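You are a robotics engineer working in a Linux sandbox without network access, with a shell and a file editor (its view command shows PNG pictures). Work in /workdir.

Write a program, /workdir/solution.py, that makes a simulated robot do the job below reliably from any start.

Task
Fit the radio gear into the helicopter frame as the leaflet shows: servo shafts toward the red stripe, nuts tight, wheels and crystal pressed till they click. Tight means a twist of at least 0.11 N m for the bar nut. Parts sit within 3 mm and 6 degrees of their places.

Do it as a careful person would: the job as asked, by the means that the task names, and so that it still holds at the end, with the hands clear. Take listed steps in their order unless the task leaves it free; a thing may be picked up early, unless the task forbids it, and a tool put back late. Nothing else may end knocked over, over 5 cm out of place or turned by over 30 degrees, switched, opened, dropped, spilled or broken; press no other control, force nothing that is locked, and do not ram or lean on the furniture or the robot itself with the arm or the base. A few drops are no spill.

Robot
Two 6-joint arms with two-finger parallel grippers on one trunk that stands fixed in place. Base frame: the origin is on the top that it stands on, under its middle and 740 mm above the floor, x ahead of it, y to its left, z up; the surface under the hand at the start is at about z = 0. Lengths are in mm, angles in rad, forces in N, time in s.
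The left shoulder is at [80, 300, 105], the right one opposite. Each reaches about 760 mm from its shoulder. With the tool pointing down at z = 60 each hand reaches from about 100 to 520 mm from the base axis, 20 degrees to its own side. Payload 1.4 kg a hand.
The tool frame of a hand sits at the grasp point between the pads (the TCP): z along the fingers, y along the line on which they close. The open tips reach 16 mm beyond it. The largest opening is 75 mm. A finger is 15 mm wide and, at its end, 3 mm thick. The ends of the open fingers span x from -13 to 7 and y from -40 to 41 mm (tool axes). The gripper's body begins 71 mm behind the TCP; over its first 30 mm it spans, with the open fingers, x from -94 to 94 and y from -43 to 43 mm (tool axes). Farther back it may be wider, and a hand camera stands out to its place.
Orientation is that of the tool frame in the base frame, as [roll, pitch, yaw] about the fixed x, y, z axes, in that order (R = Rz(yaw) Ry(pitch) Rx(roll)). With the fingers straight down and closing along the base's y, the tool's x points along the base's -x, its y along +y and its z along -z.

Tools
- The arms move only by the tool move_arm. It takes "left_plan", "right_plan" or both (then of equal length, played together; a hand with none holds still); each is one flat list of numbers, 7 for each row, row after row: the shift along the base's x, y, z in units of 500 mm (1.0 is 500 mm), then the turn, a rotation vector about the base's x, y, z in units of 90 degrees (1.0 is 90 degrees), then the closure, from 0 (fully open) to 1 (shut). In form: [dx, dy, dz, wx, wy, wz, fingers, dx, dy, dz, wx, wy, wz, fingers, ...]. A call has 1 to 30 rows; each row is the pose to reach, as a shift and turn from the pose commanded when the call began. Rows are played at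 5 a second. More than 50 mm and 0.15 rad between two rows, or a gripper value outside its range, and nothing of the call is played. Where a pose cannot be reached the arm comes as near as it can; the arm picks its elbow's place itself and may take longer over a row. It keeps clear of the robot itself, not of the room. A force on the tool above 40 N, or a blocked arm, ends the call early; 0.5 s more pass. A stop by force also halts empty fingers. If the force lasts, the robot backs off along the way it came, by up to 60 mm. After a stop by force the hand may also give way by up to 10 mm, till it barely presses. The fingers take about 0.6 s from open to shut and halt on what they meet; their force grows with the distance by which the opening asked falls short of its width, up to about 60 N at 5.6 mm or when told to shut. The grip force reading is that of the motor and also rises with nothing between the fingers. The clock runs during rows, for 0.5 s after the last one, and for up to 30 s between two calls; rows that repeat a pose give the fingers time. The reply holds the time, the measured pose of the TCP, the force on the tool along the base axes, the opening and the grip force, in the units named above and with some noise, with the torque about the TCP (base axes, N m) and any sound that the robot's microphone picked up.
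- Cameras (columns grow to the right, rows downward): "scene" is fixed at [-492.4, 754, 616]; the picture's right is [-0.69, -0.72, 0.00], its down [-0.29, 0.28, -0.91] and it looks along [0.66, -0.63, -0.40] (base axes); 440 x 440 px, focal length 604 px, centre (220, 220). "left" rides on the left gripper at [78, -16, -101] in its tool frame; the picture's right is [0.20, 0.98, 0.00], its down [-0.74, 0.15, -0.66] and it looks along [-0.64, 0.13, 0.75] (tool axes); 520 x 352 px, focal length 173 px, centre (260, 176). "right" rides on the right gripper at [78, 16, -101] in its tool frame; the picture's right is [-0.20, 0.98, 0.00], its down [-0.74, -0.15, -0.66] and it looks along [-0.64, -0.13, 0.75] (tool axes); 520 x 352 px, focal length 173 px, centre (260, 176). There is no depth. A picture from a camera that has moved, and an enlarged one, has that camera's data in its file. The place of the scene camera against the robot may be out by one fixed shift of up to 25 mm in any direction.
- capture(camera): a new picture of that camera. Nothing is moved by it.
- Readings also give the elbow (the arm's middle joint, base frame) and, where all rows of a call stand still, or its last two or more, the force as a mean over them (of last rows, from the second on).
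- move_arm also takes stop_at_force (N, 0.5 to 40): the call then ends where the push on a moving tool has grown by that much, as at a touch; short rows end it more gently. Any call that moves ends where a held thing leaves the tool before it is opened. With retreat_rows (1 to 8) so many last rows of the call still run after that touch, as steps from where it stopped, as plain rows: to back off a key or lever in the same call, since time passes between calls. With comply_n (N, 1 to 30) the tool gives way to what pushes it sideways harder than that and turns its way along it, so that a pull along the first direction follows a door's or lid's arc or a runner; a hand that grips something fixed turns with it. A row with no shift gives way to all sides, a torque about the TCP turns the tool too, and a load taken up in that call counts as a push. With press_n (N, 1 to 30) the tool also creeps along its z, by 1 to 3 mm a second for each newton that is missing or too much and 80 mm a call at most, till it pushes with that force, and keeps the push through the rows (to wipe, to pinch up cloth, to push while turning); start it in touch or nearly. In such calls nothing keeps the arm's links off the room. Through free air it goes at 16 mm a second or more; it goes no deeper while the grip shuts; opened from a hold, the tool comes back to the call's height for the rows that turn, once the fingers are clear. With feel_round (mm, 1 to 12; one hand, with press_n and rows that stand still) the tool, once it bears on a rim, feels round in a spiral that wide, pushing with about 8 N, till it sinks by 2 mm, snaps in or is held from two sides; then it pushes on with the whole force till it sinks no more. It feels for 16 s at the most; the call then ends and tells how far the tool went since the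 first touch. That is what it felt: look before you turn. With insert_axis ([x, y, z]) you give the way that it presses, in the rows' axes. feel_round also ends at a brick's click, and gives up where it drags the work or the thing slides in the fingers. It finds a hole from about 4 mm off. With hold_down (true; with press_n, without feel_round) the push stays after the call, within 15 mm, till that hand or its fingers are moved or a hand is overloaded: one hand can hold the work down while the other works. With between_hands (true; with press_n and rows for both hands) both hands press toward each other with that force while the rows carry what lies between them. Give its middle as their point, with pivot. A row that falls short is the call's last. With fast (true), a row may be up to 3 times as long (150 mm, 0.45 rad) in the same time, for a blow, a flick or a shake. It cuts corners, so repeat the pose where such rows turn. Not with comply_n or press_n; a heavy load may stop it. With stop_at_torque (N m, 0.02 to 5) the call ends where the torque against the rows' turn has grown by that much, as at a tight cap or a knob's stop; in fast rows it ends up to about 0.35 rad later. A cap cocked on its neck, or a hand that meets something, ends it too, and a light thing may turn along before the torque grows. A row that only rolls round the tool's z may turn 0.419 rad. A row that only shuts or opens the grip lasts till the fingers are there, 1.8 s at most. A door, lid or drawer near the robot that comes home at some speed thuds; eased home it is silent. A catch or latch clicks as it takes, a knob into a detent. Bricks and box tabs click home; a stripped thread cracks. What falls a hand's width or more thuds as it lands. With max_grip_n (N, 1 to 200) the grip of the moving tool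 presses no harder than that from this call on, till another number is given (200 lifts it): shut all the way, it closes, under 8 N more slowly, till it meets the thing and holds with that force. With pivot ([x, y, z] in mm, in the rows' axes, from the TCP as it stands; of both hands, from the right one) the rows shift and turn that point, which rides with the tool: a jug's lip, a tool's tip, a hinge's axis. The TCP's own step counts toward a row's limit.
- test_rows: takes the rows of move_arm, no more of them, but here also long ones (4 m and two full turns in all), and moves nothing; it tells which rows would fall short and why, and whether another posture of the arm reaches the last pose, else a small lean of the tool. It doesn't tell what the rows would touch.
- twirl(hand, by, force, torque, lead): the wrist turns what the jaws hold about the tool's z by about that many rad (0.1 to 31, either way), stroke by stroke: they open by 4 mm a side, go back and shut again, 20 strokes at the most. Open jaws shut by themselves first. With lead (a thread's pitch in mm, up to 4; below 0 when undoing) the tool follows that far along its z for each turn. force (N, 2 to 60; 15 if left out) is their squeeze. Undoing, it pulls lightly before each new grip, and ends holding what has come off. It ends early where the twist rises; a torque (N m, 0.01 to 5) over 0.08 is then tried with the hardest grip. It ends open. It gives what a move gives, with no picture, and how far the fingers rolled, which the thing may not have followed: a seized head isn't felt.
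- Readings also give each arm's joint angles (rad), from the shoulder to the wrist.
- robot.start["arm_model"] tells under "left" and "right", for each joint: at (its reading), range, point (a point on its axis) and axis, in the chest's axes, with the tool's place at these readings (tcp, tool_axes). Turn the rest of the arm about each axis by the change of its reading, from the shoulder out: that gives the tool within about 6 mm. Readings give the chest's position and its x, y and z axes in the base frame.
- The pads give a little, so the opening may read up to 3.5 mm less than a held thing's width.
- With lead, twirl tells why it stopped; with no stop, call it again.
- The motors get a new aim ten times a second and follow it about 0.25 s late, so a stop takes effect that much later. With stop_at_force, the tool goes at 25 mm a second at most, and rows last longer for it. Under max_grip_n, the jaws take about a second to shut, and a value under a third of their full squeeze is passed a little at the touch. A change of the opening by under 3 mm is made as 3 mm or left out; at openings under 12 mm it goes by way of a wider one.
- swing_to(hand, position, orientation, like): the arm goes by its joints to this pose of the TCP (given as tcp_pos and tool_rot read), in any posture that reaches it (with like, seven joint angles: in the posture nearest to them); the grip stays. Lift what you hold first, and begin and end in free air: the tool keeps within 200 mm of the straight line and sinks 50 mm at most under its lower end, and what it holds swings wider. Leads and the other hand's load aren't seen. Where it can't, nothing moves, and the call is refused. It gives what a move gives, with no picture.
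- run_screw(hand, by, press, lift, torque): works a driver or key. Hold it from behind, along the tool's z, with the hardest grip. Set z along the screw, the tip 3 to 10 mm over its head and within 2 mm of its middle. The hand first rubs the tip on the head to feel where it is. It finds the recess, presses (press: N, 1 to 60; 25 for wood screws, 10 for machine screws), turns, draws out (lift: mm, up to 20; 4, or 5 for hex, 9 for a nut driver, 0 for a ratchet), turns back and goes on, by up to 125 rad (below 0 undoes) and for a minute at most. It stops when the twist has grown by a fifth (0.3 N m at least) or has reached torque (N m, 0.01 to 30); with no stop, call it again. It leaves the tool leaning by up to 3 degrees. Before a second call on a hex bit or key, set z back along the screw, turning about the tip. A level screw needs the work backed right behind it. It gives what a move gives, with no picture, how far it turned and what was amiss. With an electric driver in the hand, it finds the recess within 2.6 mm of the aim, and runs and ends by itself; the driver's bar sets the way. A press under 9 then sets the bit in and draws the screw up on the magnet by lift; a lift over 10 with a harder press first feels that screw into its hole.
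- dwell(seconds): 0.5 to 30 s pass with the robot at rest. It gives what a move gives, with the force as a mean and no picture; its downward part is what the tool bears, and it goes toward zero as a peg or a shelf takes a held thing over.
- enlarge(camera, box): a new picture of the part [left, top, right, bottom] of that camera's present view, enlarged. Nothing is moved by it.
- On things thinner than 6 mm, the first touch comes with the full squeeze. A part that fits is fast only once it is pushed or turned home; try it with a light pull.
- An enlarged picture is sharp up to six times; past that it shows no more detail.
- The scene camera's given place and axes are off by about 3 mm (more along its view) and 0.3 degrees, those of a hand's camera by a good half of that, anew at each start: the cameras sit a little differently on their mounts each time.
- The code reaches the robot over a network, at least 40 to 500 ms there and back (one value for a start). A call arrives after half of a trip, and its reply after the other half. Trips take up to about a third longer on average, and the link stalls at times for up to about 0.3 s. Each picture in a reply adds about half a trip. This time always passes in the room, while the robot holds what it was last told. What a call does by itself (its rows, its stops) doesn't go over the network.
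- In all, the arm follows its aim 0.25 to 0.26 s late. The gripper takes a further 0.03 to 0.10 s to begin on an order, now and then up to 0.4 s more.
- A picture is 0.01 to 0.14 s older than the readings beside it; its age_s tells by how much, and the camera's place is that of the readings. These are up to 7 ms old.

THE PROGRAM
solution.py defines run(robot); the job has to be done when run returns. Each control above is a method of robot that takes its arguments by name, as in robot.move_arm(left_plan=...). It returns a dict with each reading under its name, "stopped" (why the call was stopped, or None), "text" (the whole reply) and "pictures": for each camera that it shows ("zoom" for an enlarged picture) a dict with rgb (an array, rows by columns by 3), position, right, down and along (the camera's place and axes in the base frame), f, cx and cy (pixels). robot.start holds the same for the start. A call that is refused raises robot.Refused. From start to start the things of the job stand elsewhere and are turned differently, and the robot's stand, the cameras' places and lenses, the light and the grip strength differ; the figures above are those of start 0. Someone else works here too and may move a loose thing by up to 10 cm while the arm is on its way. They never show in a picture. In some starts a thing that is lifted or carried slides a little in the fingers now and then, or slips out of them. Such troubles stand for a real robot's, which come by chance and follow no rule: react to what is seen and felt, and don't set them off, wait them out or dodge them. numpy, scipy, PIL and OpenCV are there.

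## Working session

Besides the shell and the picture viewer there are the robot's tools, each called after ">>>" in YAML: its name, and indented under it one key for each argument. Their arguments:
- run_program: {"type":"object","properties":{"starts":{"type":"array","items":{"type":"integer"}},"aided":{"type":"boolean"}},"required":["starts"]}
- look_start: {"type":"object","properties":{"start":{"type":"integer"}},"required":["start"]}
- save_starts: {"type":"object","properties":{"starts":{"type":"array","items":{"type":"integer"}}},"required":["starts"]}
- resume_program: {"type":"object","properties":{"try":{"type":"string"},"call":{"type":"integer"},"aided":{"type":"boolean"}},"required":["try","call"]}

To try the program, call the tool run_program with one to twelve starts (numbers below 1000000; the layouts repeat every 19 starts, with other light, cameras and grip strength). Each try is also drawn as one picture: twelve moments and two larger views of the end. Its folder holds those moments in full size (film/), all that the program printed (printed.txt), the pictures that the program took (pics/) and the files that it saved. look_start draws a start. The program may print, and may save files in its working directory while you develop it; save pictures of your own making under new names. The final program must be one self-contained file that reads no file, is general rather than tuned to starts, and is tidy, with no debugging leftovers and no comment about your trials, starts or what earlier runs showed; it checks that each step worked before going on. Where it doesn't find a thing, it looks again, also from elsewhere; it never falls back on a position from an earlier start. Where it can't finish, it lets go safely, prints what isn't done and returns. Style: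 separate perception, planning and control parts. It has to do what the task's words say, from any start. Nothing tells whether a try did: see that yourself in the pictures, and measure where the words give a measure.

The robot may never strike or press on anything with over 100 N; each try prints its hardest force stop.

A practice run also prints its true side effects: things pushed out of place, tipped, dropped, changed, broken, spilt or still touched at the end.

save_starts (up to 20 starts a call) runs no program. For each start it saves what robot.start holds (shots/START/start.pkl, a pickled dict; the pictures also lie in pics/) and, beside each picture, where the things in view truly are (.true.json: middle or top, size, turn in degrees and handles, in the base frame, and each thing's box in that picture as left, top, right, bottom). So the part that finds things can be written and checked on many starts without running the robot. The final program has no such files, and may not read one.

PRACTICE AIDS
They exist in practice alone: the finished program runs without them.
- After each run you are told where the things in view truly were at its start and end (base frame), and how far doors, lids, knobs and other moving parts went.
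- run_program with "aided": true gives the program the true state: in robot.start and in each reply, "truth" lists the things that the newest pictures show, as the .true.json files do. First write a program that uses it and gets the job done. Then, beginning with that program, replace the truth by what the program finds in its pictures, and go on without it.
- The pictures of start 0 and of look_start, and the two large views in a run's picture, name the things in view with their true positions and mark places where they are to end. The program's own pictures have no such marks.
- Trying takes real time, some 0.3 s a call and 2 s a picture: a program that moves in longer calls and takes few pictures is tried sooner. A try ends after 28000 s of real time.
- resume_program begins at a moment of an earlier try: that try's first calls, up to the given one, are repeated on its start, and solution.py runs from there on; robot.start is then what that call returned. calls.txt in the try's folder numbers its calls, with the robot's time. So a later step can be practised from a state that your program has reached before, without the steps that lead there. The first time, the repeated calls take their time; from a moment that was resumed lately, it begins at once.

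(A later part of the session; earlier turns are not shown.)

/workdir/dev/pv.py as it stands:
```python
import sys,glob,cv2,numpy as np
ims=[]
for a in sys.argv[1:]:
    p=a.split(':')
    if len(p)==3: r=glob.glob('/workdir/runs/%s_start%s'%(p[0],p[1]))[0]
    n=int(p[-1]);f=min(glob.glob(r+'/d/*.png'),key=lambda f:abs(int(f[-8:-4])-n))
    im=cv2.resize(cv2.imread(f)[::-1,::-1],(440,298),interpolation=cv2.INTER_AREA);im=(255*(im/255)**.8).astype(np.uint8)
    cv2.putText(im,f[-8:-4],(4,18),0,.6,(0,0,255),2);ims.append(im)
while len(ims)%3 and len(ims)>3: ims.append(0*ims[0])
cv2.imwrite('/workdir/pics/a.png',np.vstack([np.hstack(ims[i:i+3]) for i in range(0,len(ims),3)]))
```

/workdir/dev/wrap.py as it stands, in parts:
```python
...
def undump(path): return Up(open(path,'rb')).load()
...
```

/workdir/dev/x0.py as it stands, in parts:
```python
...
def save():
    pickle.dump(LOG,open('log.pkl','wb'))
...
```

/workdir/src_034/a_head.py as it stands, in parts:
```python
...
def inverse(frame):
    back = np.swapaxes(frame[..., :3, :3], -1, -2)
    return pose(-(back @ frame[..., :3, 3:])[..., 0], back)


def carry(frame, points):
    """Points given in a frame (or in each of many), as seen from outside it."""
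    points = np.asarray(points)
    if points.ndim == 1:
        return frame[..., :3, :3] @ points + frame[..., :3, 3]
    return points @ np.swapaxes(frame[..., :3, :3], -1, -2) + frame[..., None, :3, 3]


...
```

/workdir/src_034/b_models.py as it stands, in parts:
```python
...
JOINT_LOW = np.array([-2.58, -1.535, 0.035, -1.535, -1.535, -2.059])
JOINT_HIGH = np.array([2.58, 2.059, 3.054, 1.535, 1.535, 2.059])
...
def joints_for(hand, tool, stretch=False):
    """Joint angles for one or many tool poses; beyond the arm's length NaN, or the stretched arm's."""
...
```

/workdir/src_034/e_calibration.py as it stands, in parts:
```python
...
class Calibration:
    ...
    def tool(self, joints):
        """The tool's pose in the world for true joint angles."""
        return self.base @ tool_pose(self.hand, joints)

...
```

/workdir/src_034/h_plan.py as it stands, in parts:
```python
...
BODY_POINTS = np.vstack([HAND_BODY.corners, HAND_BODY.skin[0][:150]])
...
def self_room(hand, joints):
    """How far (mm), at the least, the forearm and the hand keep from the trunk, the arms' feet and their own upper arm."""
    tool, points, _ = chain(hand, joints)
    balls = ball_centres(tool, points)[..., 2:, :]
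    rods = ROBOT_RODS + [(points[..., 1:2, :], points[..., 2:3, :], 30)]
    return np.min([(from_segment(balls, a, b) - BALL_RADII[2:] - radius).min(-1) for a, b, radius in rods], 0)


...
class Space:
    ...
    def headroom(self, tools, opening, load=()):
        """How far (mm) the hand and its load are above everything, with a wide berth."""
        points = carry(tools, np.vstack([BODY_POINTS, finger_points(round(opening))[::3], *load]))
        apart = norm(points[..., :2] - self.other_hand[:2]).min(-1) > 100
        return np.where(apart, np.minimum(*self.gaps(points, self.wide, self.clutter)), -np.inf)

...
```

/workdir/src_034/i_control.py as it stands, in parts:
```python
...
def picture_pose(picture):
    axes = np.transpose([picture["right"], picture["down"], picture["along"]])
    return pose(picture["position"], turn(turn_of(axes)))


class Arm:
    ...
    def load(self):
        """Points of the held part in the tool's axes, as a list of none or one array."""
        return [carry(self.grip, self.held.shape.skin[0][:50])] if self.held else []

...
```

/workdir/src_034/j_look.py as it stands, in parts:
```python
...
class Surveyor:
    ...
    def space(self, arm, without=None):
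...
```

```bash
cd /workdir && cat src/j_look.py
```

```text
# ======================================================================================
# The job: looking round
# ======================================================================================

TILES = ([0, 0, 268, 181], [252, 0, 520, 181])
SEARCH_POINTS = BENCH[8::14, 16::14].reshape(-1, 3) + MAT_TOP * Z


def resting_posture(hand):
    heading = turn(25 * DEG * side(hand) * Z) @ turn(-35 * DEG * Y) @ DOWN
    return joints_for(hand, pose([255, 395 * side(hand), 220], heading))


class Surveyor:
    """Moves the arms through free air and keeps the scene up to date with their cameras."""

    def __init__(self, robot):
        self.arms = {hand: Arm(robot, hand) for hand in HANDS}
        self.scene = None
        self.lost = []
        self.misgauged = 0
        self.reach = max(arm.tool[0, 3] for arm in self.arms.values()) + 85

    def space(self, arm, without=None):
        idle = self.arms[other(arm.hand)]
        resting = idle.calibration.tool(resting_posture(idle.hand))[:3, 3]
        if self.scene is None:
            unknown = Shape([block(2000, 2000, (0, Scene.LEVELS[-1]), "wood"),
                             block((self.reach, 1000), 2000, (0, 500), "wood")])
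            relief = Relief([Body(shape, arm.calibration.base) for shape in (unknown, TRUNK)])
            return Space(relief, relief.heights, resting)
        return Space(self.scene.relief(without or arm.held), self.scene.clutter(), resting)

    def travel(self, arm, joints, opening=None):
        """Bring an arm to a posture by a clear way, with the other arm at rest."""
        self.rest(self.arms[other(arm.hand)])
        self.cross(arm, joints, opening)

    def rest(self, arm):
        if np.abs(arm.joints - resting_posture(arm.hand)).max() > 0.25:
            self.cross(arm, resting_posture(arm.hand))

    def busy_arm(self):
        return max(self.arms.values(), key=lambda arm: norm(arm.joints - resting_posture(arm.hand)))

    def cross(self, arm, joints, opening=None):
        widest = max(arm.opening, opening or 0)
        arm.local_error[:] = 0
        arm.follow(plan_path(arm.calibration, self.space(arm), arm.joints, joints, widest, arm.load), opening=opening)

    def view(self, arm, box=None):
        return self.placed(arm.picture(box), arm)

    def placed(self, view, arm):
        """An arm's view, with its camera and the robot's bodies put where they are now believed to be."""
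        idle = self.arms[other(arm.hand)]
        view.camera = arm.camera
        view.blockers = [arm.fingers, *arm.bodies()[:3], *idle.bodies(), Body(HAND_BODY, idle.tool), idle.fingers,
                         Body(TRUNK, arm.calibration.base)]
        if arm.held:
            arm.held.pose = arm.tool @ arm.grip
        return view

    def close_view(self, arm, point, radius):
        across = COMPASS @ swing(Z, point - arm.camera[:3, 3]).T
        return self.view(arm, arm.box_round(point + radius * across))

    def viewpoint(self, arm, targets, distances, elevations, cost):
        """Go to the best posture for a look at one of the targets; cost rates the choices."""
        choices = Viewpoints(arm.calibration, targets, distances, elevations)
        if not len(choices.joints):
            return False
        effort = np.abs(choices.joints - arm.joints).max(1) / 3 + choices.strains
        bodies = [b for b in self.scene.bodies() if norm(carry(b.pose, b.shape.middle) - targets).min() > 15] if self.scene else []
        joints = choices.best(effort + cost(choices), self.space(arm), FULL_OPENING, arm.load, bodies)
        if joints is None:
            return False
        try:
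            self.travel(arm, joints, FULL_OPENING)
        except Setback:
            arm.anchor()
            return False
        return True

    def raise_hands(self):
        for arm in self.arms.values():
            arm.calibration.base = pose(-400 * X)
            raised = nudged(arm.tool, np.array([-50, 0, 80, 0, -25 * DEG, 0]))
            arm.follow(np.linspace(arm.joints, arm.calibration.joints(raised), 5))
        for arm in self.arms.values():
            self.cross(arm, resting_posture(arm.hand))
            arm.anchor()

    def begin(self):
        """Find the frame, gauge both arms on it and take stock of the bench."""
        if self.scene is None:
            self.raise_hands()
        self.calibrate()
        self.search(np.full(len(SEARCH_POINTS), 2.0), lambda: False, 10)
        return True

    def calibrate(self):
        for arm in self.arms.values():
            arm.calibration.sightings.clear()
            self.find_frame(arm)
            self.gauge(arm)
        self.misgauged = 0

    def find_frame(self, arm):
        """Look ahead for the frame and put the arm's base in the frame's axes."""
        calibration, fitted = arm.calibration, self.scene.fitted() if self.scene else []
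        for attempt in range(8):
            ahead = carry(calibration.base, [380, 130 * (attempt % 3 - 1) * (attempt > 0) + 60, 30])
            self.viewpoint(arm, FRAME.middle if self.scene else ahead, (260, 380), (45, 70), lambda choices: 0)
            wide = self.view(arm)
            arm.mat_colour = wide.mat_colour = mat_colour_in(wide.rgb[:wide.size[1] // 2])
            spread = [35, 35, 0] if self.scene else [130, 320, 0]
            centre = np.zeros(3) if self.scene else carry(calibration.base, [420, 50, 0])
            guesses = pose(centre + RANDOM.uniform(-1, 1, (700, 3)) * spread, turn(RANDOM.normal(0, 0.2, (700, 1)) * Z))
            rough = find_frame([wide], guesses, np.array([25, 25, 8]), np.array([0.05, 0.05, 0.15]), fitted)
            near = self.view(arm, arm.box_round(carry(rough.pose, FRAME.corners * 1.15)))
            fit = find_frame([near], np.tile(rough.pose, (100, 1, 1)), np.full(3, 12), np.full(3, 0.05), fitted)
            if fit.support > 0.72 and fit.count > 250 - 5 * len(fitted):
                self.enter_world(arm, fit)
                return
        raise Setback("the helicopter frame was not found")

    def enter_world(self, arm, fit):
        camera = arm.camera
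        level = pose(fit.pose[:3, 3] * [1, 1, 0], turn(turn_of(fit.pose) * Z))
        arm.calibration.base = inverse(level) @ arm.calibration.base
        arm.calibration.add_frame(arm.read, arm.aim - arm.read, camera, fit)
        if self.scene is None:
            base = self.arms[other(arm.hand)].calibration.base = arm.calibration.base
            self.scene = Scene([Body(TRUNK, base)] + [each.bodies()[0] for each in self.arms.values()])

    def gauge(self, arm, wanted=5):
        """Calibrate an arm by looking at the frame and its own fingers in unlike postures."""
        calibration, fitted = arm.calibration, self.scene.fitted()

        def sameness(choices):
            seen = np.array([joints for joints, *_ in calibration.sightings])
            return -2 * norm((choices.joints[:, None] - seen) * [1, 1.5, 1, 1.5, 1.5, 0.7]).min(1)

        for _ in range(2 * wanted):
            self.viewpoint(arm, [[0, y, DECK + 5] for y in (-70, 0, 70)], (170, 260), (52, 75), sameness)
            view = self.view(arm, arm.box_round(FRAME.corners))
            doubt = 1 / len(calibration.sightings)
            fit = fit_frame([view], np.eye(4), fitted, 3, stiffness(8, 0.04))
            if fit.support < 0.8:
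                guesses = np.tile(np.eye(4), (150, 1, 1))
                fit = find_frame([view], guesses, np.full(3, 25 * doubt), np.full(3, 0.08 * doubt), fitted)
            if fit.support > 0.72 and fit.count > 250 - 5 * len(fitted):
                calibration.add_frame(arm.read, arm.aim - arm.read, view.camera, fit)
            if len(calibration.finger_fits) < 3:
                self.gauge_fingers(arm)
            if len(calibration.sightings) >= wanted:
                return self.gauge_colour(arm)
        raise Setback(f"the {arm.hand} arm could not be calibrated")

    def gauge_fingers(self, arm):
        tips = finger_points(round(arm.opening))
        view = arm.picture(arm.box_round(carry(arm.tool, tips[tips[:, 2] > -30] * 1.1)))
        view.camera = arm.calibration.mount
        fit = fit_edges(hand_shape(arm.opening), np.eye(4), [view], [], stiffness(1.5, 0.003), 1.5, pivot=view.eye)
        if fit.support > 0.6:
            arm.calibration.add_fingers(inverse(fit.pose) @ view.camera, fit.information)

    def gauge_colour(self, arm):
        view = self.view(arm)
        pixels = np.mgrid[2:view.size[0]:6, 2:view.size[1]:6].reshape(2, -1).T
        on_mat = cast(self.scene.fixtures + view.blockers, view.eye, view.eye + view.rays(pixels))[1] == MATERIAL["mat"]
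        if on_mat.sum() > 50:
            arm.mat_colour = np.median(colour_features(cv2.blur(view.rgb, (5, 5))[tuple(pixels[on_mat].T[::-1])]), 0)

    def search(self, interest, done, looks):
        """Scan the bench, the most interesting points first, till done() or nothing is left."""
        interest = interest * (self.scene.ground.under(SEARCH_POINTS) < 100)
        for _ in range(looks):
            wanted = np.maximum(interest, 0) ** 2
            shares = {hand: wanted * (self.nearer_hand(SEARCH_POINTS) == hand) for hand in HANDS}
            busy = self.busy_arm().hand
            arm = self.arms[max(HANDS, key=lambda hand: shares[hand].sum() * (3 if hand == busy else 1))]
            if done() or wanted.sum() < 4:
                return
            share = shares[arm.hand]
            targets = SEARCH_POINTS[RANDOM.choice(len(share), 100, p=share / share.sum())]

            def missed(choices):
                seen = in_plain_view(choices.cameras, SEARCH_POINTS) @ wanted
                return -4 * seen / (seen.max() + 1e-9)

            if self.viewpoint(arm, targets, (230, 340), (50, 72), missed):
                view = self.scan(arm)
                tops = SEARCH_POINTS + self.scene.ground.under(SEARCH_POINTS)[:, None] * Z
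                free = cast(self.scene.fixtures + view.blockers, view.eye, tops)[0] > 1
                interest = interest - free * in_plain_view(view.camera, SEARCH_POINTS)

    def lose(self, part):
        self.scene.parts = self.scene.others(part)
        self.lost.append(part)

    def seek(self, kind, near=None):
        """Search for one more part of a kind: round a point, or else everywhere."""
        known = self.scene.of_kind(kind)

        def found():
            return any(part not in known for part in self.scene.of_kind(kind))

        if near is None:
            self.search(np.full(len(SEARCH_POINTS), 2.0), found, 12)
        else:
            self.search(4 * np.exp(-(norm((SEARCH_POINTS - near)[:, :2]) / 130) ** 2), found, 5)

    def nearer_hand(self, points):
        away = [norm(points - carry(self.arms[hand].calibration.base, shoulder(hand))) for hand in HANDS]
        return np.array(HANDS)[np.argmin(away, 0)]

    def scan(self, arm):
        """Forget the loose parts that are gone from the camera's view, and take in new ones."""
        scene = self.scene
        for box in TILES:
            view = self.view(arm, box)
            finder = scene.finder([view])
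            gone = [part for part in scene.others(arm.held) if part.seat is None and finder.evidence[0].lacks(part)]
            if gone:
                scene.parts = [part for part in scene.parts if part not in gone]
                finder = scene.finder([view])
            evidence, known = finder.evidence[0], len(scene.parts)
            for kind in scene.missing():
                for _, spot in sorted(evidence.spots(kind, scene.ground), key=lambda s: -s[0])[:3 * kind.count + 1]:
                    if kind in scene.missing() and cast(scene.parts[known:], view.eye, spot[None])[2][0] < 0:
                        self.examine(arm, kind, spot, finder)
            scene.carve(Evidence(view, scene.bodies()) if len(scene.parts) > known else evidence)
        return view

    def examine(self, arm, kind, spot, finder):
        """Look closely at a spot if a part may be there, and add the part if it is."""
        sight = finder.views[0].eye - spot
        spot = finder.glimpse(kind, spot) if norm(sight) < 480 and unit(sight)[2] > 0.55 else None
        if spot is None:
            return
        view = self.close_view(arm, spot, 1.3 * kind.shape.radius + 8)
        sighting = self.scene.finder([view]).locate(kind, spot)
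        if sighting and sighting.sure:
            self.scene.parts.append(Part(kind.shape, sighting.pose, kind, sighting.information))
```

```bash
cd /workdir && head -c 1500 runs/034_start257/log.txt; echo ...; grep -n "blocked" runs/034_start257/log.txt | cut -c1-1500; cat dev/m6.py | head -120; python3 dev/pv.py 034:257:26 034:257:27 034:257:30 034:257:31
```

```text
[12 19s c2] find_frame (135.1 107.2 -6.0 y46.1 t5.6) 0.27 747
[13 19s c3] find_frame (153.7 125.9 -3.3 y51.9 t9.6) 0.24 769
[15 23s c4] find_frame (1.1 246.8 -27.2 y1.6 t4.6) 0.7 757
[16 23s c4] find_frame (2.7 252.9 -32.4 y2.3 t4.8) 0.82 761
[16 23s c4] add_frame right (2.7 252.9 -32.4 y2.3 t4.8) 0.82 761 res [-0.22 -0.37  0.38 -0.06  0.05 -0.05]
[18 28s c4] find_frame (16.5 -15.0 -9.0 y-0.1 t3.1) 0.83 471
[18 28s c4] add_frame right (16.5 -15.0 -9.0 y-0.1 t3.1) 0.83 471 res [-0.08  0.05  0.08 -0.1  -0.02  0.02]
[22 38s c4] add_frame right (1.0 2.3 0.6 y0.1 t0.5) 0.89 729 res [-0.12 -0.21  0.01 -0.13 -0.26 -0.01]
[26 48s c5] find_frame (6.6 6.3 4.2 y-0.0 t0.3) 0.92 549
[26 48s c5] add_frame right (6.6 6.3 4.2 y-0.0 t0.3) 0.92 549 res [-2.96 -3.43 -1.14 -0.15 -0.47 -0.05]
[28 52s c5]   > move_arm stopped in row 9 (right hand): the arm was blocked; the commanded pose is now the measured one
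[28 52s c5] SETBACK stopped in row 9 (right hand): the arm was blocked; the commanded pose is now the measured one ['cross', 'follow', 'play', 'note']
[30 53s c5] add_frame right (0.4 -3.0 -1.3 y-0.1 t0.1) 0.9 535 res [-0.26  0.99  0.24  0.03 -0.27  0.05]
[34 61s c5] find_frame (1.4 -8.1 1.7 y-6.5 t1.2) 0.81 852
[35 61s c5] find_frame (0.1 -7.4 2.4 y-6.3 t0.8) 0.87 850
[35 61s c5] add_frame left (0.1 -7.4 2.4 y-6.3 t0.8) 0.87 850 res [-0.01  0.    0.01 -0.    0.01 -0.  ]
[37 68s c5] add_frame left (2.2 8.5 -2.5 y0.6 t2.7) 0.89 649 res [ 0.06 -0.   -0.08  0.07 -0.24 -0.  ]
[40 72s c6] add_fr...
11:[28 52s c5]   > move_arm stopped in row 9 (right hand): the arm was blocked; the commanded pose is now the measured one
12:[28 52s c5] SETBACK stopped in row 9 (right hand): the arm was blocked; the commanded pose is now the measured one ['cross', 'follow', 'play', 'note']
run=harness(run)
```

View /workdir/pics/a.png

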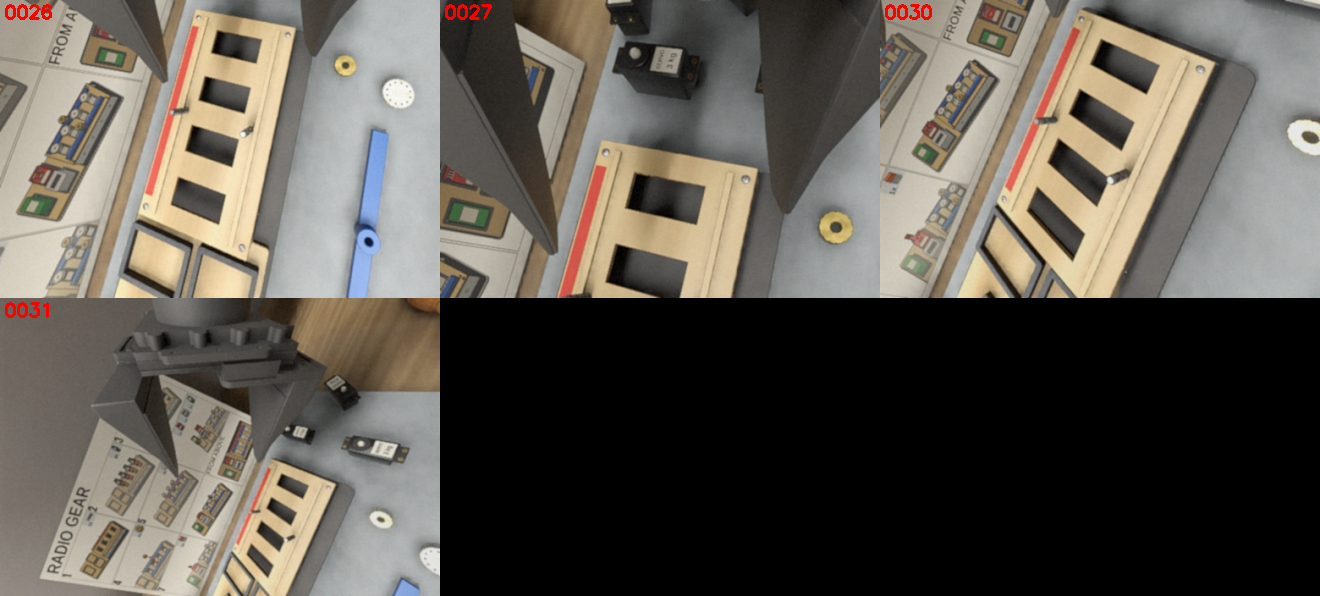

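```bash
cd /workdir && ls runs/034_start257/d | sed -n 18,30p; ls runs/034_start257/d | grep -v png | grep -v _ff | head; ls runs/034_start257/pics | head -20; ls runs/034_start257/film; cat build.sh; ls dev | tr '\n' ' '
```

```text
0027.png
0030.png
0031.png
0034.png
0034_ff.pkl
0035.png
0035_ff.pkl
0037.png
0038.png
0040.png
0041.png
0044.png
0045.png
0051_loc_bar.pkl
0052_loc_bar.pkl
0053_loc_bar.pkl
0054_loc_wheel.pkl
0055_loc_wheel.pkl
0056_loc_wheel.pkl
0057_loc_wheel.pkl
0058_loc_nut.pkl
0059_loc_nut.pkl
0060_loc_crystal.pkl
000_left.json
000_left.png
000_right.json
000_right.png
000_scene.json
000_scene.png
002_right.json
002_right.png
004_left.json
004_left.png
015_right.json
015_right.png
016_zoom.json
016_zoom.png
018_right.json
018_right.png
019_zoom.json
019_zoom.png
022_zoom.json
022_zoom.png
00_0s.png
01_58s.png
02_119s.png
03_253s.png
04_413s.png
05_644s.png
06_905s.png
07_1114s.png
08_1381s.png
09_1905s.png
10_2344s.png
11_2751s.png
#!/bin/bash
cd /workdir
if [ -z "$1" ]; then cat src/*.py > solution.py; else cat src/*.py dev/wrap.py "$@" > solution.py; fi
python3 -c "import runpy;runpy.run_path('solution.py')"
ba0.py ba1.py ba2.py cal7.pkl close.pkl col.pkl dims.py ds.py ed.py eng.py ex.py fing.pkl fr.py g1.py g2.py g3.py g4.py g5.py g6.py g7.py h1.py h2.py h3.py h4.py h5.py i1.py i2.py i3.py i4.py i5.py j1.py j2.py j3.py j4.py k0.py k1.py kin.py look0.py m1.py m2.py m3.py m4.py m5.py m6.py m7.py m8.py n1.py n2.py p1.py p2.py play.pkl pv.py ref.py s2.py sh.py sv.py t.py tab.py w1.py w10.py w11.py w12.py w13.py w14.py w15.py w16.py w2.py w3.py w4.py w5.py w6.py w7.py w8.py w9.py wrap.py x0.py x1.py x2.py x3.py x4.py x5.py x6.py 
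```

```bash
cd /workdir && cat src/g_scene.py src/h_plan.py
```

```text
class Scene:
    """What is known of the bench: the fixtures, the parts, and how high anything else may be."""
    LEVELS = np.array([5, 14, 25, 40, 55, 70, 90, 110, 130])
    PITCH = 5

    def __init__(self, robot_bodies):
        self.parts = []
        self.fixtures = [Body(shape, np.eye(4)) for shape in (FRAME, GROUND, HOLDER, LEAFLET)]
        self.ground = Relief(self.fixtures + robot_bodies)
        cells = np.stack(np.mgrid[:Relief.SIZE[0]:self.PITCH, :Relief.SIZE[1]:self.PITCH], -1)
        self.grid = np.dstack([cells + Relief.CORNER + self.PITCH // 2, np.zeros(cells.shape[:2])])
        self.unseen = np.where(self.ground.under(self.grid) > 0, 0, self.LEVELS[-1]).astype(np.float32)

    def others(self, part=None):
        return [known for known in self.parts if known is not part]

    def bodies(self, without=None):
        return self.fixtures + self.others(without)

    def relief(self, without=None):
        return Relief(self.others(without), self.ground)

    def finder(self, views, without=None):
        return Finder(views, self.bodies(without), self.relief(without))

    def of_kind(self, kind):
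        return [part for part in self.parts if part.kind is kind]

    def fitted(self):
        return [part for part in self.parts if part.seat]

    def missing(self):
        return [kind for kind in KINDS.values() if sum(not part.out_of_reach for part in self.of_kind(kind)) < kind.count]

    def carve(self, evidence):
        """Lower the height of the unknown wherever a view sees through it or a known part lies."""
        self.unseen[Relief(self.parts).under(self.grid) > 0] = 0
        for level in self.LEVELS[:-1]:
            clear = evidence.explains(self.grid + level * Z) & (self.unseen > level)
            self.unseen[clear] = level if level > self.LEVELS[0] else 0

    def clutter(self):
        """Heights of things that are neither fixtures nor parts, on the grid of a relief."""
        solid = cv2.morphologyEx(self.unseen, cv2.MORPH_OPEN, np.ones((5, 5)))
        return cv2.resize(solid, Relief.SIZE[::-1], interpolation=cv2.INTER_NEAREST)


# ======================================================================================
# Planning: room for the hand, paths and viewpoints
# ======================================================================================

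@lru_cache(32)
def finger_points(opening):
    """Points over the two fingers, closest together at the tips."""
    points = []
    for z in (16, 12, 7, 1, -6, -14, -24, -35, -46, -56):
        front, rear, inner, back = (np.interp(-z, -FINGER[:, 0], FINGER[:, k]) for k in (1, 2, 3, 4))
        for share in np.linspace(0, 1, 4 if z > 0 else 6):
            x = front + 1 + share * (rear - front - 1)
            points += [(x, inner, z), (x, back + share * (inner + 3 - back), z)]
    points = np.array(points) + opening / 2 * Y
    return np.vstack([points, points * [1, -1, 1]])


BODY_POINTS = np.vstack([HAND_BODY.corners, HAND_BODY.skin[0][:150]])


# Balls that cover the forearm and the hand, and rods (two ends and a radius) that cover the fixed robot.
HAND_BALLS = np.array([[-44, 0, -160], [-44, 0, -75], [80, 0, -110], [-10, 0, -20.]])
BALL_RADII = np.array([60, 55, 50, 50, 55, 85, 45, 60])
ROBOT_RODS = [((0, 0, 50), (-250, 0, 600), 40), ((0, 0, 0), (0, 0, 40), 60),
              *(((60, 300 * way, 0), (60, 300 * way, 105), 60) for way in (1, -1)),
              *(((60, 220 * way, 0), (60, 380 * way, 0), 55) for way in (1, -1))]


def ball_centres(tool, points):
    forearm = np.linspace(points[..., 2, :], points[..., 3, :], 4, axis=-2)
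    return np.concatenate([forearm, carry(tool, HAND_BALLS)], -2)


def self_room(hand, joints):
    """How far (mm), at the least, the forearm and the hand keep from the trunk, the arms' feet and their own upper arm."""
    tool, points, _ = chain(hand, joints)
    balls = ball_centres(tool, points)[..., 2:, :]
    rods = ROBOT_RODS + [(points[..., 1:2, :], points[..., 2:3, :], 30)]
    return np.min([(from_segment(balls, a, b) - BALL_RADII[2:] - radius).min(-1) for a, b, radius in rods], 0)


def strain(calibration, joints):
    """A cost for postures near the joints' limits, true or as read, or near the robot itself; infinite beyond."""
    offset = calibration.errors[:6]
    room = np.minimum(joints - np.maximum(offset, 0) - JOINT_LOW, JOINT_HIGH - joints + np.minimum(offset, 0))
    cost = np.where(room.min(-1) > 0.06, (np.maximum(1 - room / 0.25, 0) ** 2).sum(-1), np.inf)
    fine = np.isfinite(cost)
    if fine.any():
        clear = self_room(calibration.hand, joints[fine])
        cost[fine] += np.where(clear > -50, np.maximum(1.2 - clear / 35, 0) ** 2, np.inf)
    return cost


def arm_balls(calibration, joints):
    return carry(calibration.base, ball_centres(*chain(calibration.hand, joints)[:2]))


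def room_between(balls, others):
    """The gap between an arm, in one or many postures, and another one."""
    return (norm(balls[..., None, :] - others) - BALL_RADII[:, None] - BALL_RADII).min((-1, -2))


class Space:
    """The room that a hand has among the things on the bench."""

    def __init__(self, relief, clutter, other_hand):
        self.relief, self.other_hand = relief, other_hand
        self.tight, self.roomy, self.wide = (self.grown(relief.heights, by) for by in (1, 4, 12))
        self.clutter = self.grown(clutter, 4)

    @staticmethod
    def grown(heights, by):
        kernel = cv2.MORPH_ELLIPSE if by < 5 else cv2.MORPH_RECT
        return cv2.dilate(heights, cv2.getStructuringElement(kernel, (2 * by + 1,) * 2))

    def gaps(self, points, *maps):
        cells = self.relief.cells(points)
        return [(points[..., 2] - heights[cells]).min(-1) for heights in maps]

    def headroom(self, tools, opening, load=()):
        """How far (mm) the hand and its load are above everything, with a wide berth."""
        points = carry(tools, np.vstack([BODY_POINTS, finger_points(round(opening))[::3], *load]))
        apart = norm(points[..., :2] - self.other_hand[:2]).min(-1) > 100
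        return np.where(apart, np.minimum(*self.gaps(points, self.wide, self.clutter)), -np.inf)

    def crowding(self, tools, opening):
        """A cost for working this close to things; infinite where the hand would meet one."""
        tight, roomy, soft = self.gaps(carry(tools, finger_points(round(opening))), self.tight, self.roomy, self.clutter)
        body = carry(tools, BODY_POINTS)
        near, wide, brushing = self.gaps(body, self.roomy, self.wide, self.clutter)
        depth = np.maximum(-np.minimum(soft, brushing), 0)
        cost = np.clip(-roomy / 4, 0, 1) + np.clip(1 - wide / 12, 0, 1.5) ** 2 + 12 * np.tanh(depth / 24)
        apart = norm(body[..., :2] - self.other_hand[:2]).min(-1) > 110
        return np.where((tight > -0.3) & (near > 3) & (brushing > -20) & (soft > -60) & apart, cost, np.inf)


def plan_path(calibration, space, start, end, opening, load=(), berth=25):
    """Postures from one to another, raised at the shoulder wherever the way is not clear."""
    ends = calibration.tool(np.array([start, end]))
    count = int(max(norm(ends[1, :3, 3] - ends[0, :3, 3]) / 10, np.abs(end - start).max() / 0.06)) + 3
    path = np.linspace(start, end, count)
    shares = np.linspace(0, count - 1, count)
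    first, last = np.clip(space.headroom(ends, opening, load), 14, berth)
    wanted = np.minimum(np.minimum(first + 8 * shares, last + 8 * shares[::-1]), berth) - 1
    lifts = np.arange(0, 0.9, 0.03)
    choices = path[:, None] - lifts[:, None] * SHOULDER_JOINT
    room = np.minimum(space.headroom(calibration.tool(choices), opening, load), self_room(calibration.hand, choices) + berth)
    needed = lifts[(room >= np.minimum(wanted, room.max(1))[:, None]).argmax(1)]
    raised = (needed - 0.02 * np.abs(shares[:, None] - shares)).max(1)
    return np.vstack([start, path - raised[:, None] * SHOULDER_JOINT, end])


class Viewpoints:
    """Random reachable postures from which a hand's camera has a target above its fingers."""

    def __init__(self, calibration, targets, distances, elevations, count=1500):
        targets = np.reshape(targets, (-1, 3))
        self.targets = targets[RANDOM.integers(len(targets), size=count)]
        azimuth, roll = RANDOM.uniform(0, 2 * np.pi, (2, count, 1))
        gaze = turn(azimuth * Z) @ turn((90 + RANDOM.uniform(*elevations, (count, 1))) * DEG * Y) @ turn(roll * Z)
        in_picture = RANDOM.uniform([-0.45, -0.65, 1], [0.45, -0.35, 1], (count, 3))
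        eyes = self.targets - gaze[..., 2] * RANDOM.uniform(*distances, (count, 1))
        cameras = pose(eyes, gaze @ swing(in_picture, Z))
        tools = cameras @ inverse(calibration.mount)
        joints = calibration.joints(tools)
        strains = strain(calibration, joints)
        self.targets, self.cameras, self.tools, self.joints, self.strains = (
            values[strains < 0.5] for values in (self.targets, cameras, tools, joints, strains))
        self.eyes = self.cameras[:, :3, 3]

    def best(self, cost, space, opening, load=(), bodies=()):
        """The cheapest posture that is clear of things and has a free line of sight, or None."""
        for k in np.argsort(cost):
            if space.headroom(self.tools[k], opening, load) > 25:
                if (cast(bodies, self.eyes[k], self.targets[k] + 6 * COMPASS + 3 * Z)[0] > 0.97).mean() > 0.8:
                    return self.joints[k]
        return None


def way_to_watch(calibration, start, space, part, other_eye, other_balls, bodies):
    """A path to where a hand's camera sees a part across the other camera's line of sight, or None.

    other_balls covers the other arm in each of the postures that it will take meanwhile.
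    """
    middle = carry(part.pose, part.shape.middle)
    choices = Viewpoints(calibration, middle, (190, 400), (18, 55), 8000)
    if not len(choices.joints):
        return None
    sight = choices.eyes - middle
    cost = (2 / (1.02 - (unit(sight) @ unit(other_eye - middle)) ** 2) + norm(sight) / 200 + choices.strains
            + 6 * (unit(sight)[:, 2] - 0.6) ** 2 + np.abs(choices.joints - start).max(1) / 6)
    points, normals, _ = (values[:30] for values in part.shape.skin)
    facing = np.maximum(normals @ part.pose[:3, :3].T @ sight.T, 1e-6)
    hidden = np.average([cast(bodies, spot, choices.eyes)[0] < 1 for spot in carry(part.pose, points - unit(normals))], 0, facing)

    def apart(joints):
        return np.min([room_between(arm_balls(calibration, joints), balls) for balls in other_balls], 0)

    cost += 6 * hidden + np.maximum(1 - apart(choices.joints) / 60, 0)
    for k in [k for k in np.argsort(cost) if apart(choices.joints[k]) > 25][:200]:
        if space.headroom(choices.tools[k], FULL_OPENING) > 25:
            path = plan_path(calibration, space, start, choices.joints[k], FULL_OPENING)
            if apart(path).min() > min(15, apart(start) - 1):
                return path
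    return None


def in_plain_view(cameras, points):
    """Whether each camera has each point near, below it and clear of its fingers."""
    local = carry(inverse(cameras), points)
    away = norm(local)
    flat = local[..., :2] / np.maximum(local[..., 2:], 1e-3)
    steep = cameras[..., 2:3, 3] - points[:, 2] > 0.62 * away
    return steep & (away < 430) & (np.abs(flat[..., 0]) < 1.35) & (np.abs(flat[..., 1] + 0.55) < 0.38)
```

```bash
cd /workdir && ls runs/034_start257/pics | sed -n 20,44p | tr '\n' ' '; cat dev/eng.py; grep -n -A6 "^LEAFLET\|^GROUND\|^HOLDER\|^TRUNK\|^HAND_BODY" src/c_zparts.py src/c_shapes.py | cut -c1-200; grep -n "def harness" -A70 dev/wrap.py | cut -c1-170 | head -100
```

```text
022_zoom.png 023_zoom.json 023_zoom.png 027_zoom.json 027_zoom.png 028_zoom.json 028_zoom.png 032_zoom.json 032_zoom.png 033_zoom.json 033_zoom.png 037_zoom.json 037_zoom.png 038_right.json 038_right.png 042_left.json 042_left.png 043_zoom.json 043_zoom.png 046_zoom.json 046_zoom.png 047_zoom.json 047_zoom.png 049_zoom.json 049_zoom.png import glob
for f in sorted(glob.glob('/workdir/src/*.py')): exec(compile(open(f).read(),f,'exec'))
exec(open("/workdir/dev/wrap.py").read())
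from ds import load,tile,plot
import pickle,time,sys
np.set_printoptions(precision=2,suppress=True,linewidth=180)
def draw(view,bodies,others=(),im=None,col=(0,255,0),k=1):
    im=cv2.resize(view.rgb,None,fx=k,fy=k,interpolation=cv2.INTER_CUBIC) if im is None else im
    for b in bodies:
        e=outline(b,view,[o for o in list(others)+list(bodies) if o is not b]);u=view.project(carry(b.pose,e.points))[0]
        for p,a,c in zip(u,e.inner,e.outer): cv2.circle(im,np.rint(((p+.5)*k-.5)*16).astype(int),14,col if a!=c else (255,0,255),-1,cv2.LINE_AA,4)
    return im
def cam_pose(c): return pose(c['position'],Rotation.from_matrix(np.c_[c['right'],c['down'],c['along']]).as_matrix())
def read_tool(r,h): return pose(r[h+'_tcp_pos'],Rotation.from_euler('xyz',r[h+'_tool_rot']).as_matrix())
src/c_shapes.py:19:HAND_BODY = Shape([block((-98, 8), 88, (-92, -53), "black"), drum(-44, 0, 66, (-215, -90), "black"),
src/c_shapes.py-20-                   block((-44, 97), 56, (-128, -97), "black")])
src/c_shapes.py-21-LIMBS = [Shape([drum(0, 0, width, (-45, length + 45), "black")]) for width, length in ((100, 264), (110, 252), (80, 74))]
src/c_shapes.py-22-ARM_FOOT = Shape([drum(0, 0, 110, (-105, 30), "black"), block(90, 210, (-105, -95), "black")])
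src/c_shapes.py:23:TRUNK = Shape([drum(0, 0, 120, (0, 45), "black"),
src/c_shapes.py-24-               Solid(drum(20, 0, 80, (40, 600), "black").corners @ [X, Y, Z - 0.45 * X], "black")])
src/c_shapes.py-25-
src/c_shapes.py-26-
src/c_shapes.py-27-def arm_bodies(hand, joints):
src/c_shapes.py-28-    points = chain(hand, joints)[1]
src/c_shapes.py-29-    return [Body(ARM_FOOT, pose(points[0]))] + [Body(limb, pose(a, swing(Z, b - a)))
--
src/c_shapes.py:60:GROUND = Shape([block(*MAT, (MAT_TOP - 1, MAT_TOP), "mat"), block(*MAT, (0, MAT_TOP - 1), "wood"),
src/c_shapes.py-61-                block(3000, 3000, (-10, -0.5), "wood", traced=False)])
src/c_shapes.py:62:HOLDER = Shape([block((-129, -111), (118, 142), (MAT_TOP, 20), "white", 1)])
src/c_shapes.py:63:LEAFLET = Shape([Solid(np.array([(x, y, z) for x, z in ((105, 0), (290, 0), (275, 268)) for y in (-215, 215.)]), "white")], 10)
src/c_shapes.py-64-
src/c_shapes.py-65-SHAFT = 9.1
src/c_shapes.py-66-WHEEL_DOTS = carry(pose(rotation=turn(np.arange(12)[:, None] * np.pi / 6 * Z)), [8.8, 0, 9])
src/c_shapes.py-67-SERVO = Shape([block(40, 20, (0, 36), "black", 1), block(54.3, 18.2, (26, 28.5), "black", 0.4),
src/c_shapes.py-68-               drum(SHAFT, 0, 15.5, (36, 38.5), "black"), drum(SHAFT, 0, 5.8, (38.5, 44), "white", 2.8),
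src/c_shapes.py-69-               label((-17.9, -1.5), 15.4, 36, "white")])
54:def harness(main):
55-    def run(robot):
56-        global ROB,_LOG
57-        ROB=Rob(robot);_LOG=open('log.txt','w')
58-        try: main(ROB)
59-        except Exception: log(traceback.format_exc());print(traceback.format_exc()[-300:])
60-        log('end')
61-    return run
62-_glide=Arm.glide
63-def _g(s,target,*a,**k):
64-    q=s.joints;_glide(s,target,*a,**k);e=s.joints-target
65-    log('   glide',s.hand[0],np.rint((target-q)*1e3).astype(int),'err',(e*1e3).round(1),(s.tool-s.calibration.tool(target))[:3,3].round(1));GL.append((s.hand,q,target,
66-GL=[];Arm.glide=_g
67-def tp(T): return '(%.0f %.0f %.0f h%.0f l%.0f)'%(*T[:3,3],np.arctan2(-T[0,1],T[1,1])/DEG,np.arcsin(-T[2,0])/DEG)
68-spy(TransferPlanner,'plan',lambda r,P,*a:log('plan',P.kind.name,r and (r.hand,r.final,round(r.cost,2),r.grasp.contact.tolist(),r.grasp.width,tp(r.start@r.grasp.tool),t
69-_fp=fit_part
70-def _cg(f):
71-    def g(S,arm,*a,**k):
72-        g0=arm.grip;f(S,arm,*a,**k);log('grip',arm.held.kind.name,'w %.1f'%arm.opening,mm(step_between(g0@pose(arm.held.shape.middle),arm.held.kind.nearest(arm.grip,g0
73-    return g
74-Handler.check_grip=_cg(Handler.check_grip)
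75-def _tr(r,part,views,others,prior,tool=None):
76-    log('    track',part.kind.name,len(views),pp(r.pose),r.support,r.count,'moved',part.kind.difference(r.pose,part.pose));dump('sight_'+part.kind.name,(views,others,p
77-spy(None,'track',_tr)
78-def _fe(r,shape,*a,pivot=None,**k):
79-    if shape is FRAME and pivot is not None: log('    gauge',mm(step_between(pose(pivot),r.pose@pose(pivot))),r.support,r.count)
80-spy(None,'fit_edges',_fe)
81-def _sb(s,*a):
82-    Exception.__init__(s,*a);log('SETBACK',*a,[f.name for f in traceback.extract_stack()[-5:-1]])
83-    if ROB and ('did not get' in a[0] or 'missed' in a[0]):
84-        L=sys._getframe(1).f_locals;arm=L.get('arm',L['self']);state(arm,'blocked');ROB.capture(camera=arm.hand);ROB.capture(camera=other(arm.hand))
85-_ps=Fitter.persist
86-def _persist(S,step,n):
87-    def st():
88-        try: return step()
89-        except ValueError: log('VALUEERROR',traceback.format_exc());raise
90-    return _ps(S,st,n)
91-Fitter.persist=_persist
92-Setback.__init__=_sb
93-def before(cls,name,pre):
94-    f=getattr(cls,name)
95-    def g(*a,**k):
96-        pre(*a,**k);return f(*a,**k)
97-    setattr(cls,name,g)
98-before(Arm,'creep',lambda a,s,p:log('   creep',s))
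99-spy(Arm,'stroke',lambda r,a,d:state(a,'  stroke %.1f'%d))
100-spy(Arm,'twist',lambda r,a,p:log('    twist',r))
101-spy(Arm,'press',lambda r,a,p:log('pressed',a.clicked))
102-spy(Handler,'align',lambda r,*a:log('aligned',r))
103-spy(Fitter,'install',lambda r,S,seat,sh:r and (log('INSTALLED',seat.kind.name,[pp(p.pose) for p in S.scene.parts if p.seat is seat]),dump('state',S)))
104-spy(Fitter,'begin',lambda r,S:(log('BEGUN missing',[k.name for k in S.scene.missing()]),dump('state',S)))
105-spy(None,'stances',lambda r,*a:log('stance',r[0],len(r[1]),len(r[1]) and tp(r[1][0])))
106-for _n in 'study recover unload seek review push_home screw_down set_down lose release inspect'.split(): before(Fitter,_n,lambda S,*a,_n=_n,**k:log('*',_n))
107-def resume(path):
108-    S=undump(path);ROB.n=int(os.path.basename(path)[:4])
109-    r=ROB.dwell(seconds=0.5)
110-    for arm in S.arms.values():
111-        arm.clicked=False;arm.note(r)
112-        for k in ('trim','local_error'): vars(arm).setdefault(k,np.zeros(6))
113-    return S
114-def state(arm,tag=''): log(tag,tp(arm.tool),'F',arm.reading('wrist_force'),'M',arm.reading('moment'),'w',arm.opening,arm.reading('finger_force'),'lag',np.rint(1e3*(ar
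```

```bash
cd /workdir/dev && ls ../runs/034_start257/d | grep state | head -2; cat > y1.py <<'E'
exec(open('eng.py').read())
import json
S=undump(sorted(glob.glob('../runs/034_start257/d/*state*'))[0])
arm=S.arms['right'];c=arm.calibration
P0=json.load(open('../runs/034_start257/pics/002_right.json'));print(P0.keys())
import inspect
print([k for k in vars(c)])
for n in ('033_zoom','038_right'):
    P=json.load(open(f'../runs/034_start257/pics/{n}.json'))
    T=picture_pose(P)@inverse(c.mount)
    q=joints_for('right',T,stretch=True)
    print(n,'tcp',T[:3,3],'q',q,'self',self_room('right',q),'world',c.tool(q+c.errors[:6])[:3,3],'head',S.space(arm).headroom(c.tool(q+c.errors[:6]),75))
    pts=carry(c.tool(q),BODY_POINTS);print(' body max x',pts[:,0].max(),pts[pts[:,0].argmax()])
print(JOINT_LOW,JOINT_HIGH,c.errors[:6])
E
python3 y1.py
```

```text
0102_state.pkl
0132_state.pkl
dict_keys(['position', 'right', 'down', 'along', 'f', 'cx', 'cy', 'age_s'])
['hand', 'nominal_mount', 'errors', 'base', 'finger_fits', 'sightings', 'report_weight', 'report_pull']
033_zoom tcp [416.43 148.33 139.48] q [ 0.73  1.05  0.35  1.39 -0.36  1.84] self 88.15997674172581 world [ -21.4  -107.15  152.81] head 71.44562597899184
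 body max x 47.463014572016135 [  47.46 -197.94  158.68]
038_right tcp [456.95 129.97 182.44] q [ 0.67  0.71  0.91  0.81 -0.31  1.42] self 88.15997674172581 world [  17.97 -127.17  202.92] head 109.72070996257872
 body max x 86.85813647146429 [  86.86 -198.25  239.47]
[-2.58 -1.53  0.04 -1.53 -1.53 -2.06] [2.58 2.06 3.05 1.53 1.53 2.06] [-0.    0.   -0.02 -0.08  0.03  0.04]
```

```bash
cd /workdir && python3 -c "
from PIL import Image
a=[Image.open(p).convert('RGB') for p in ['runs/034_start257/film/00_0s.png','runs/034_start257/pics/038_right.png']]
a=[i.resize((int(i.width*560/i.height),560)) for i in a]
o=Image.new('RGB',(sum(i.width for i in a),560));x=0
for i in a:o.paste(i,(x,0));x+=i.width
o.save('pics/a.png')"; grep -l "was blocked" runs/03*/log.txt runs/02[6-9]*/log.txt; grep -h "was blocked" runs/03*/log.txt | grep SETBACK | cut -c1-200; grep -n "heard\|pressed\|push_home\|INSTALLED crystal" runs/034_start257/log.txt | tail -12 | cut -c1-220
```

```text
runs/034_start257/log.txt
runs/028_start190/log.txt
runs/028_start193/log.txt
runs/028_start194/log.txt
runs/028_start195/log.txt
runs/028_start197/log.txt
[28 52s c5] SETBACK stopped in row 9 (right hand): the arm was blocked; the commanded pose is now the measured one ['cross', 'follow', 'play', 'note']
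696:[973 2002s c123]   > move_arm heard: snap
697:[975 2006s c123] pressed True
744:[1043 2156s c146]   > move_arm heard: snap
745:[1045 2159s c146] pressed True
916:[1251 2567s c174] pressed False
922:[1255 2570s c174] * push_home
927:[1269 2600s c175] pressed False
931:[1273 2606s c175] * push_home
936:[1286 2631s c175] pressed False
978:[1337 2723s c178]   > move_arm heard: snap
979:[1339 2727s c178] pressed True
984:[1343 2730s c179] INSTALLED crystal ['(28.2 64.2 43.4 y-0.7 t1.1)']
```

View /workdir/pics/a.png

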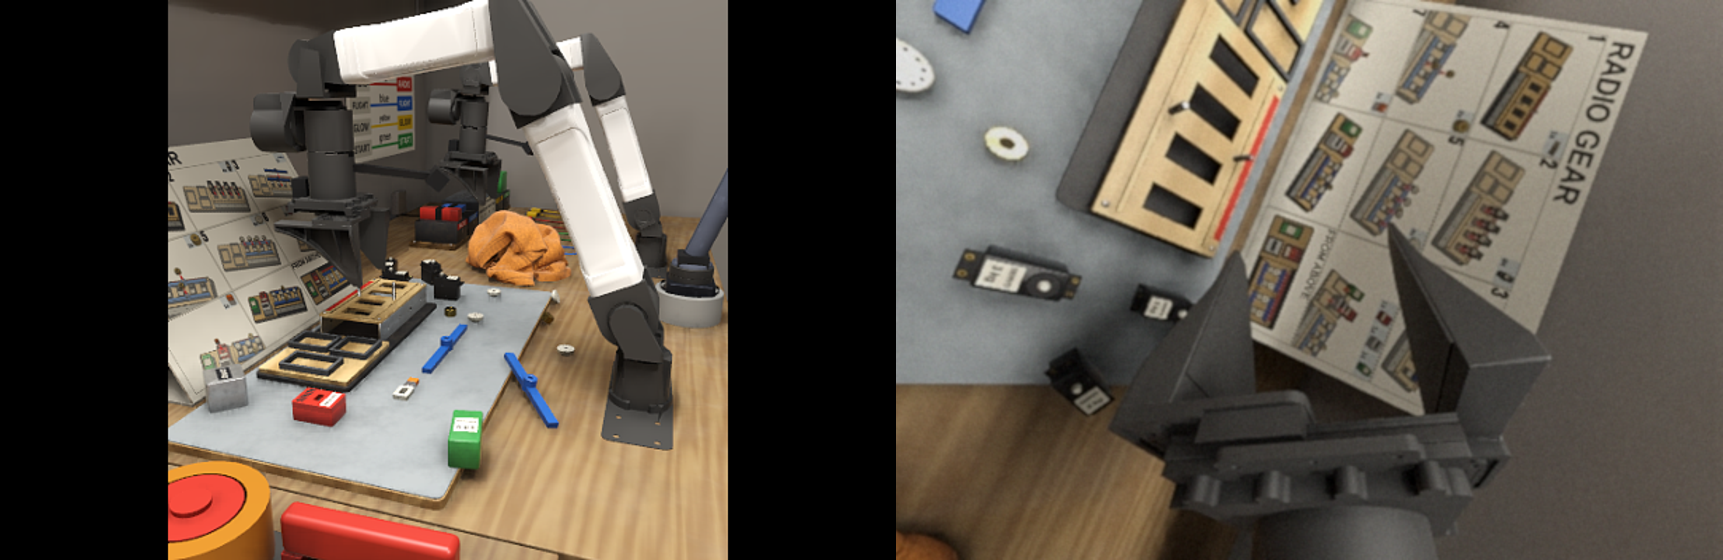

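```bash
cd /workdir && ./build.sh && python3 - <<'E'
import ast,re,collections
s=open('solution.py').read();t=ast.parse(s)
words=collections.Counter(re.findall(r'[A-Za-z_]\w*',s))
for n in ast.walk(t):
    if isinstance(n,(ast.FunctionDef,ast.ClassDef)) and words[n.name]==1: print('unused def',n.name)
    if isinstance(n,ast.Assign):
        for x in ast.walk(n.targets[0]):
            if isinstance(x,ast.Name) and words[x.id]==1: print('unused var',x.id,n.lineno)
            if isinstance(x,ast.Attribute) and words[x.attr]==1: print('unused attr',x.attr,n.lineno)
    if isinstance(n,ast.FunctionDef):
        used=collections.Counter(x.id for x in ast.walk(n) if isinstance(x,ast.Name) and isinstance(x.ctx,ast.Load))
        for a in n.args.args:
            if a.arg!='self' and not used[a.arg]: print('unused arg',n.name,a.arg)
        for x in ast.walk(n):
            if isinstance(x,ast.Name) and isinstance(x.ctx,ast.Store) and not used[x.id] and x.id!='_': print('unused local',n.name,x.id)
print(max(map(len,s.splitlines())),len(s.splitlines()))
E
grep -n "open(\|print(\|pickle\|import \|truth\|trial\|debug\|start [0-9]\|earlier\|TODO" solution.py; grep -n "#" solution.py | grep -v "====" | cut -c1-150
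```

```text
unused local colour_table row
unused local colour_table row
unused def on_level
135 2847
7:import itertools
8:import os
9:import re
10:from dataclasses import dataclass, replace
11:from functools import cached_property, lru_cache, partial
15:import cv2
16:import numpy as np
17:from scipy.optimize import least_squares, lsq_linear
18:from scipy.spatial import ConvexHull
19:from scipy.spatial.transform import Rotation
1070:        trials = vary(np.repeat(poses, budget // len(poses), 0), 0.72 ** step)
1071:        results = score(trials).reshape(len(poses), -1)
1072:        best = trials.reshape(len(poses), -1, 4, 4)[np.arange(len(poses)), results.argmax(1)]
2836:                print(f"While standing back: {setback}.")
2844:        print(f"Stopped: {setback}.")
2847:    print("Not fitted: " + ", ".join(names) + "." if names else "All parts are fitted.")
24:# Geometry
112:# Models: the arm
186:# Models: colours and shapes
189:# Each material as blobs (mean, spread) in log brightness, log red/green and log green/blue,
190:# taken relative to the mat.
354:# Models: the hand, the helicopter frame and the parts
357:# Sections through a finger: z, the x of its two edges, the y of its inner face and of its back.
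385:# The world's axes are those of the helicopter frame: x toward the red stripe, z up from the table.
433:# What is printed on a top, each line with the x of its middle, its height and its width, and whether it is light or dark.
509:# In the leaflet's order.  The crystal's place is in the receiver.
592:# Perception: pictures and colours
596:BLOOM = 0.17  # pixels by which a bright area spreads into a dark one
600:FINE_HUE = 0.05  # hues nearer to the mat's than this are binned finely
721:# Perception: fitting a shape to pictures
864:# Perception: where a hand truly is
981:# Perception: finding things
1385:# Planning: room for the hand, paths and viewpoints
1404:# Balls that cover the forearm and the hand, and rods (two ends and a radius) that cover the fixed robot.
1561:# Planning: grasps and regrasps
1564:# Points of the pad (tool x, z) that may meet the part, with their costs: the middle, or a corner.
1581:# For each kind: closing axis, width there, and contact points with costs.
1812:# Control: the soft joints and the cameras
2096:# The job: looking round
2344:# The job: taking hold of parts and setting them down
2595:# The job: the leaflet's steps
2600:TIGHT = 0.24  # N m beyond the joints' friction; the task asks for 0.11
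2602:RESTING = stiffness([1.5, 1.5, 0.1], [0.02, 0.02, 0.05])  # one camera tells little of a part's height
```

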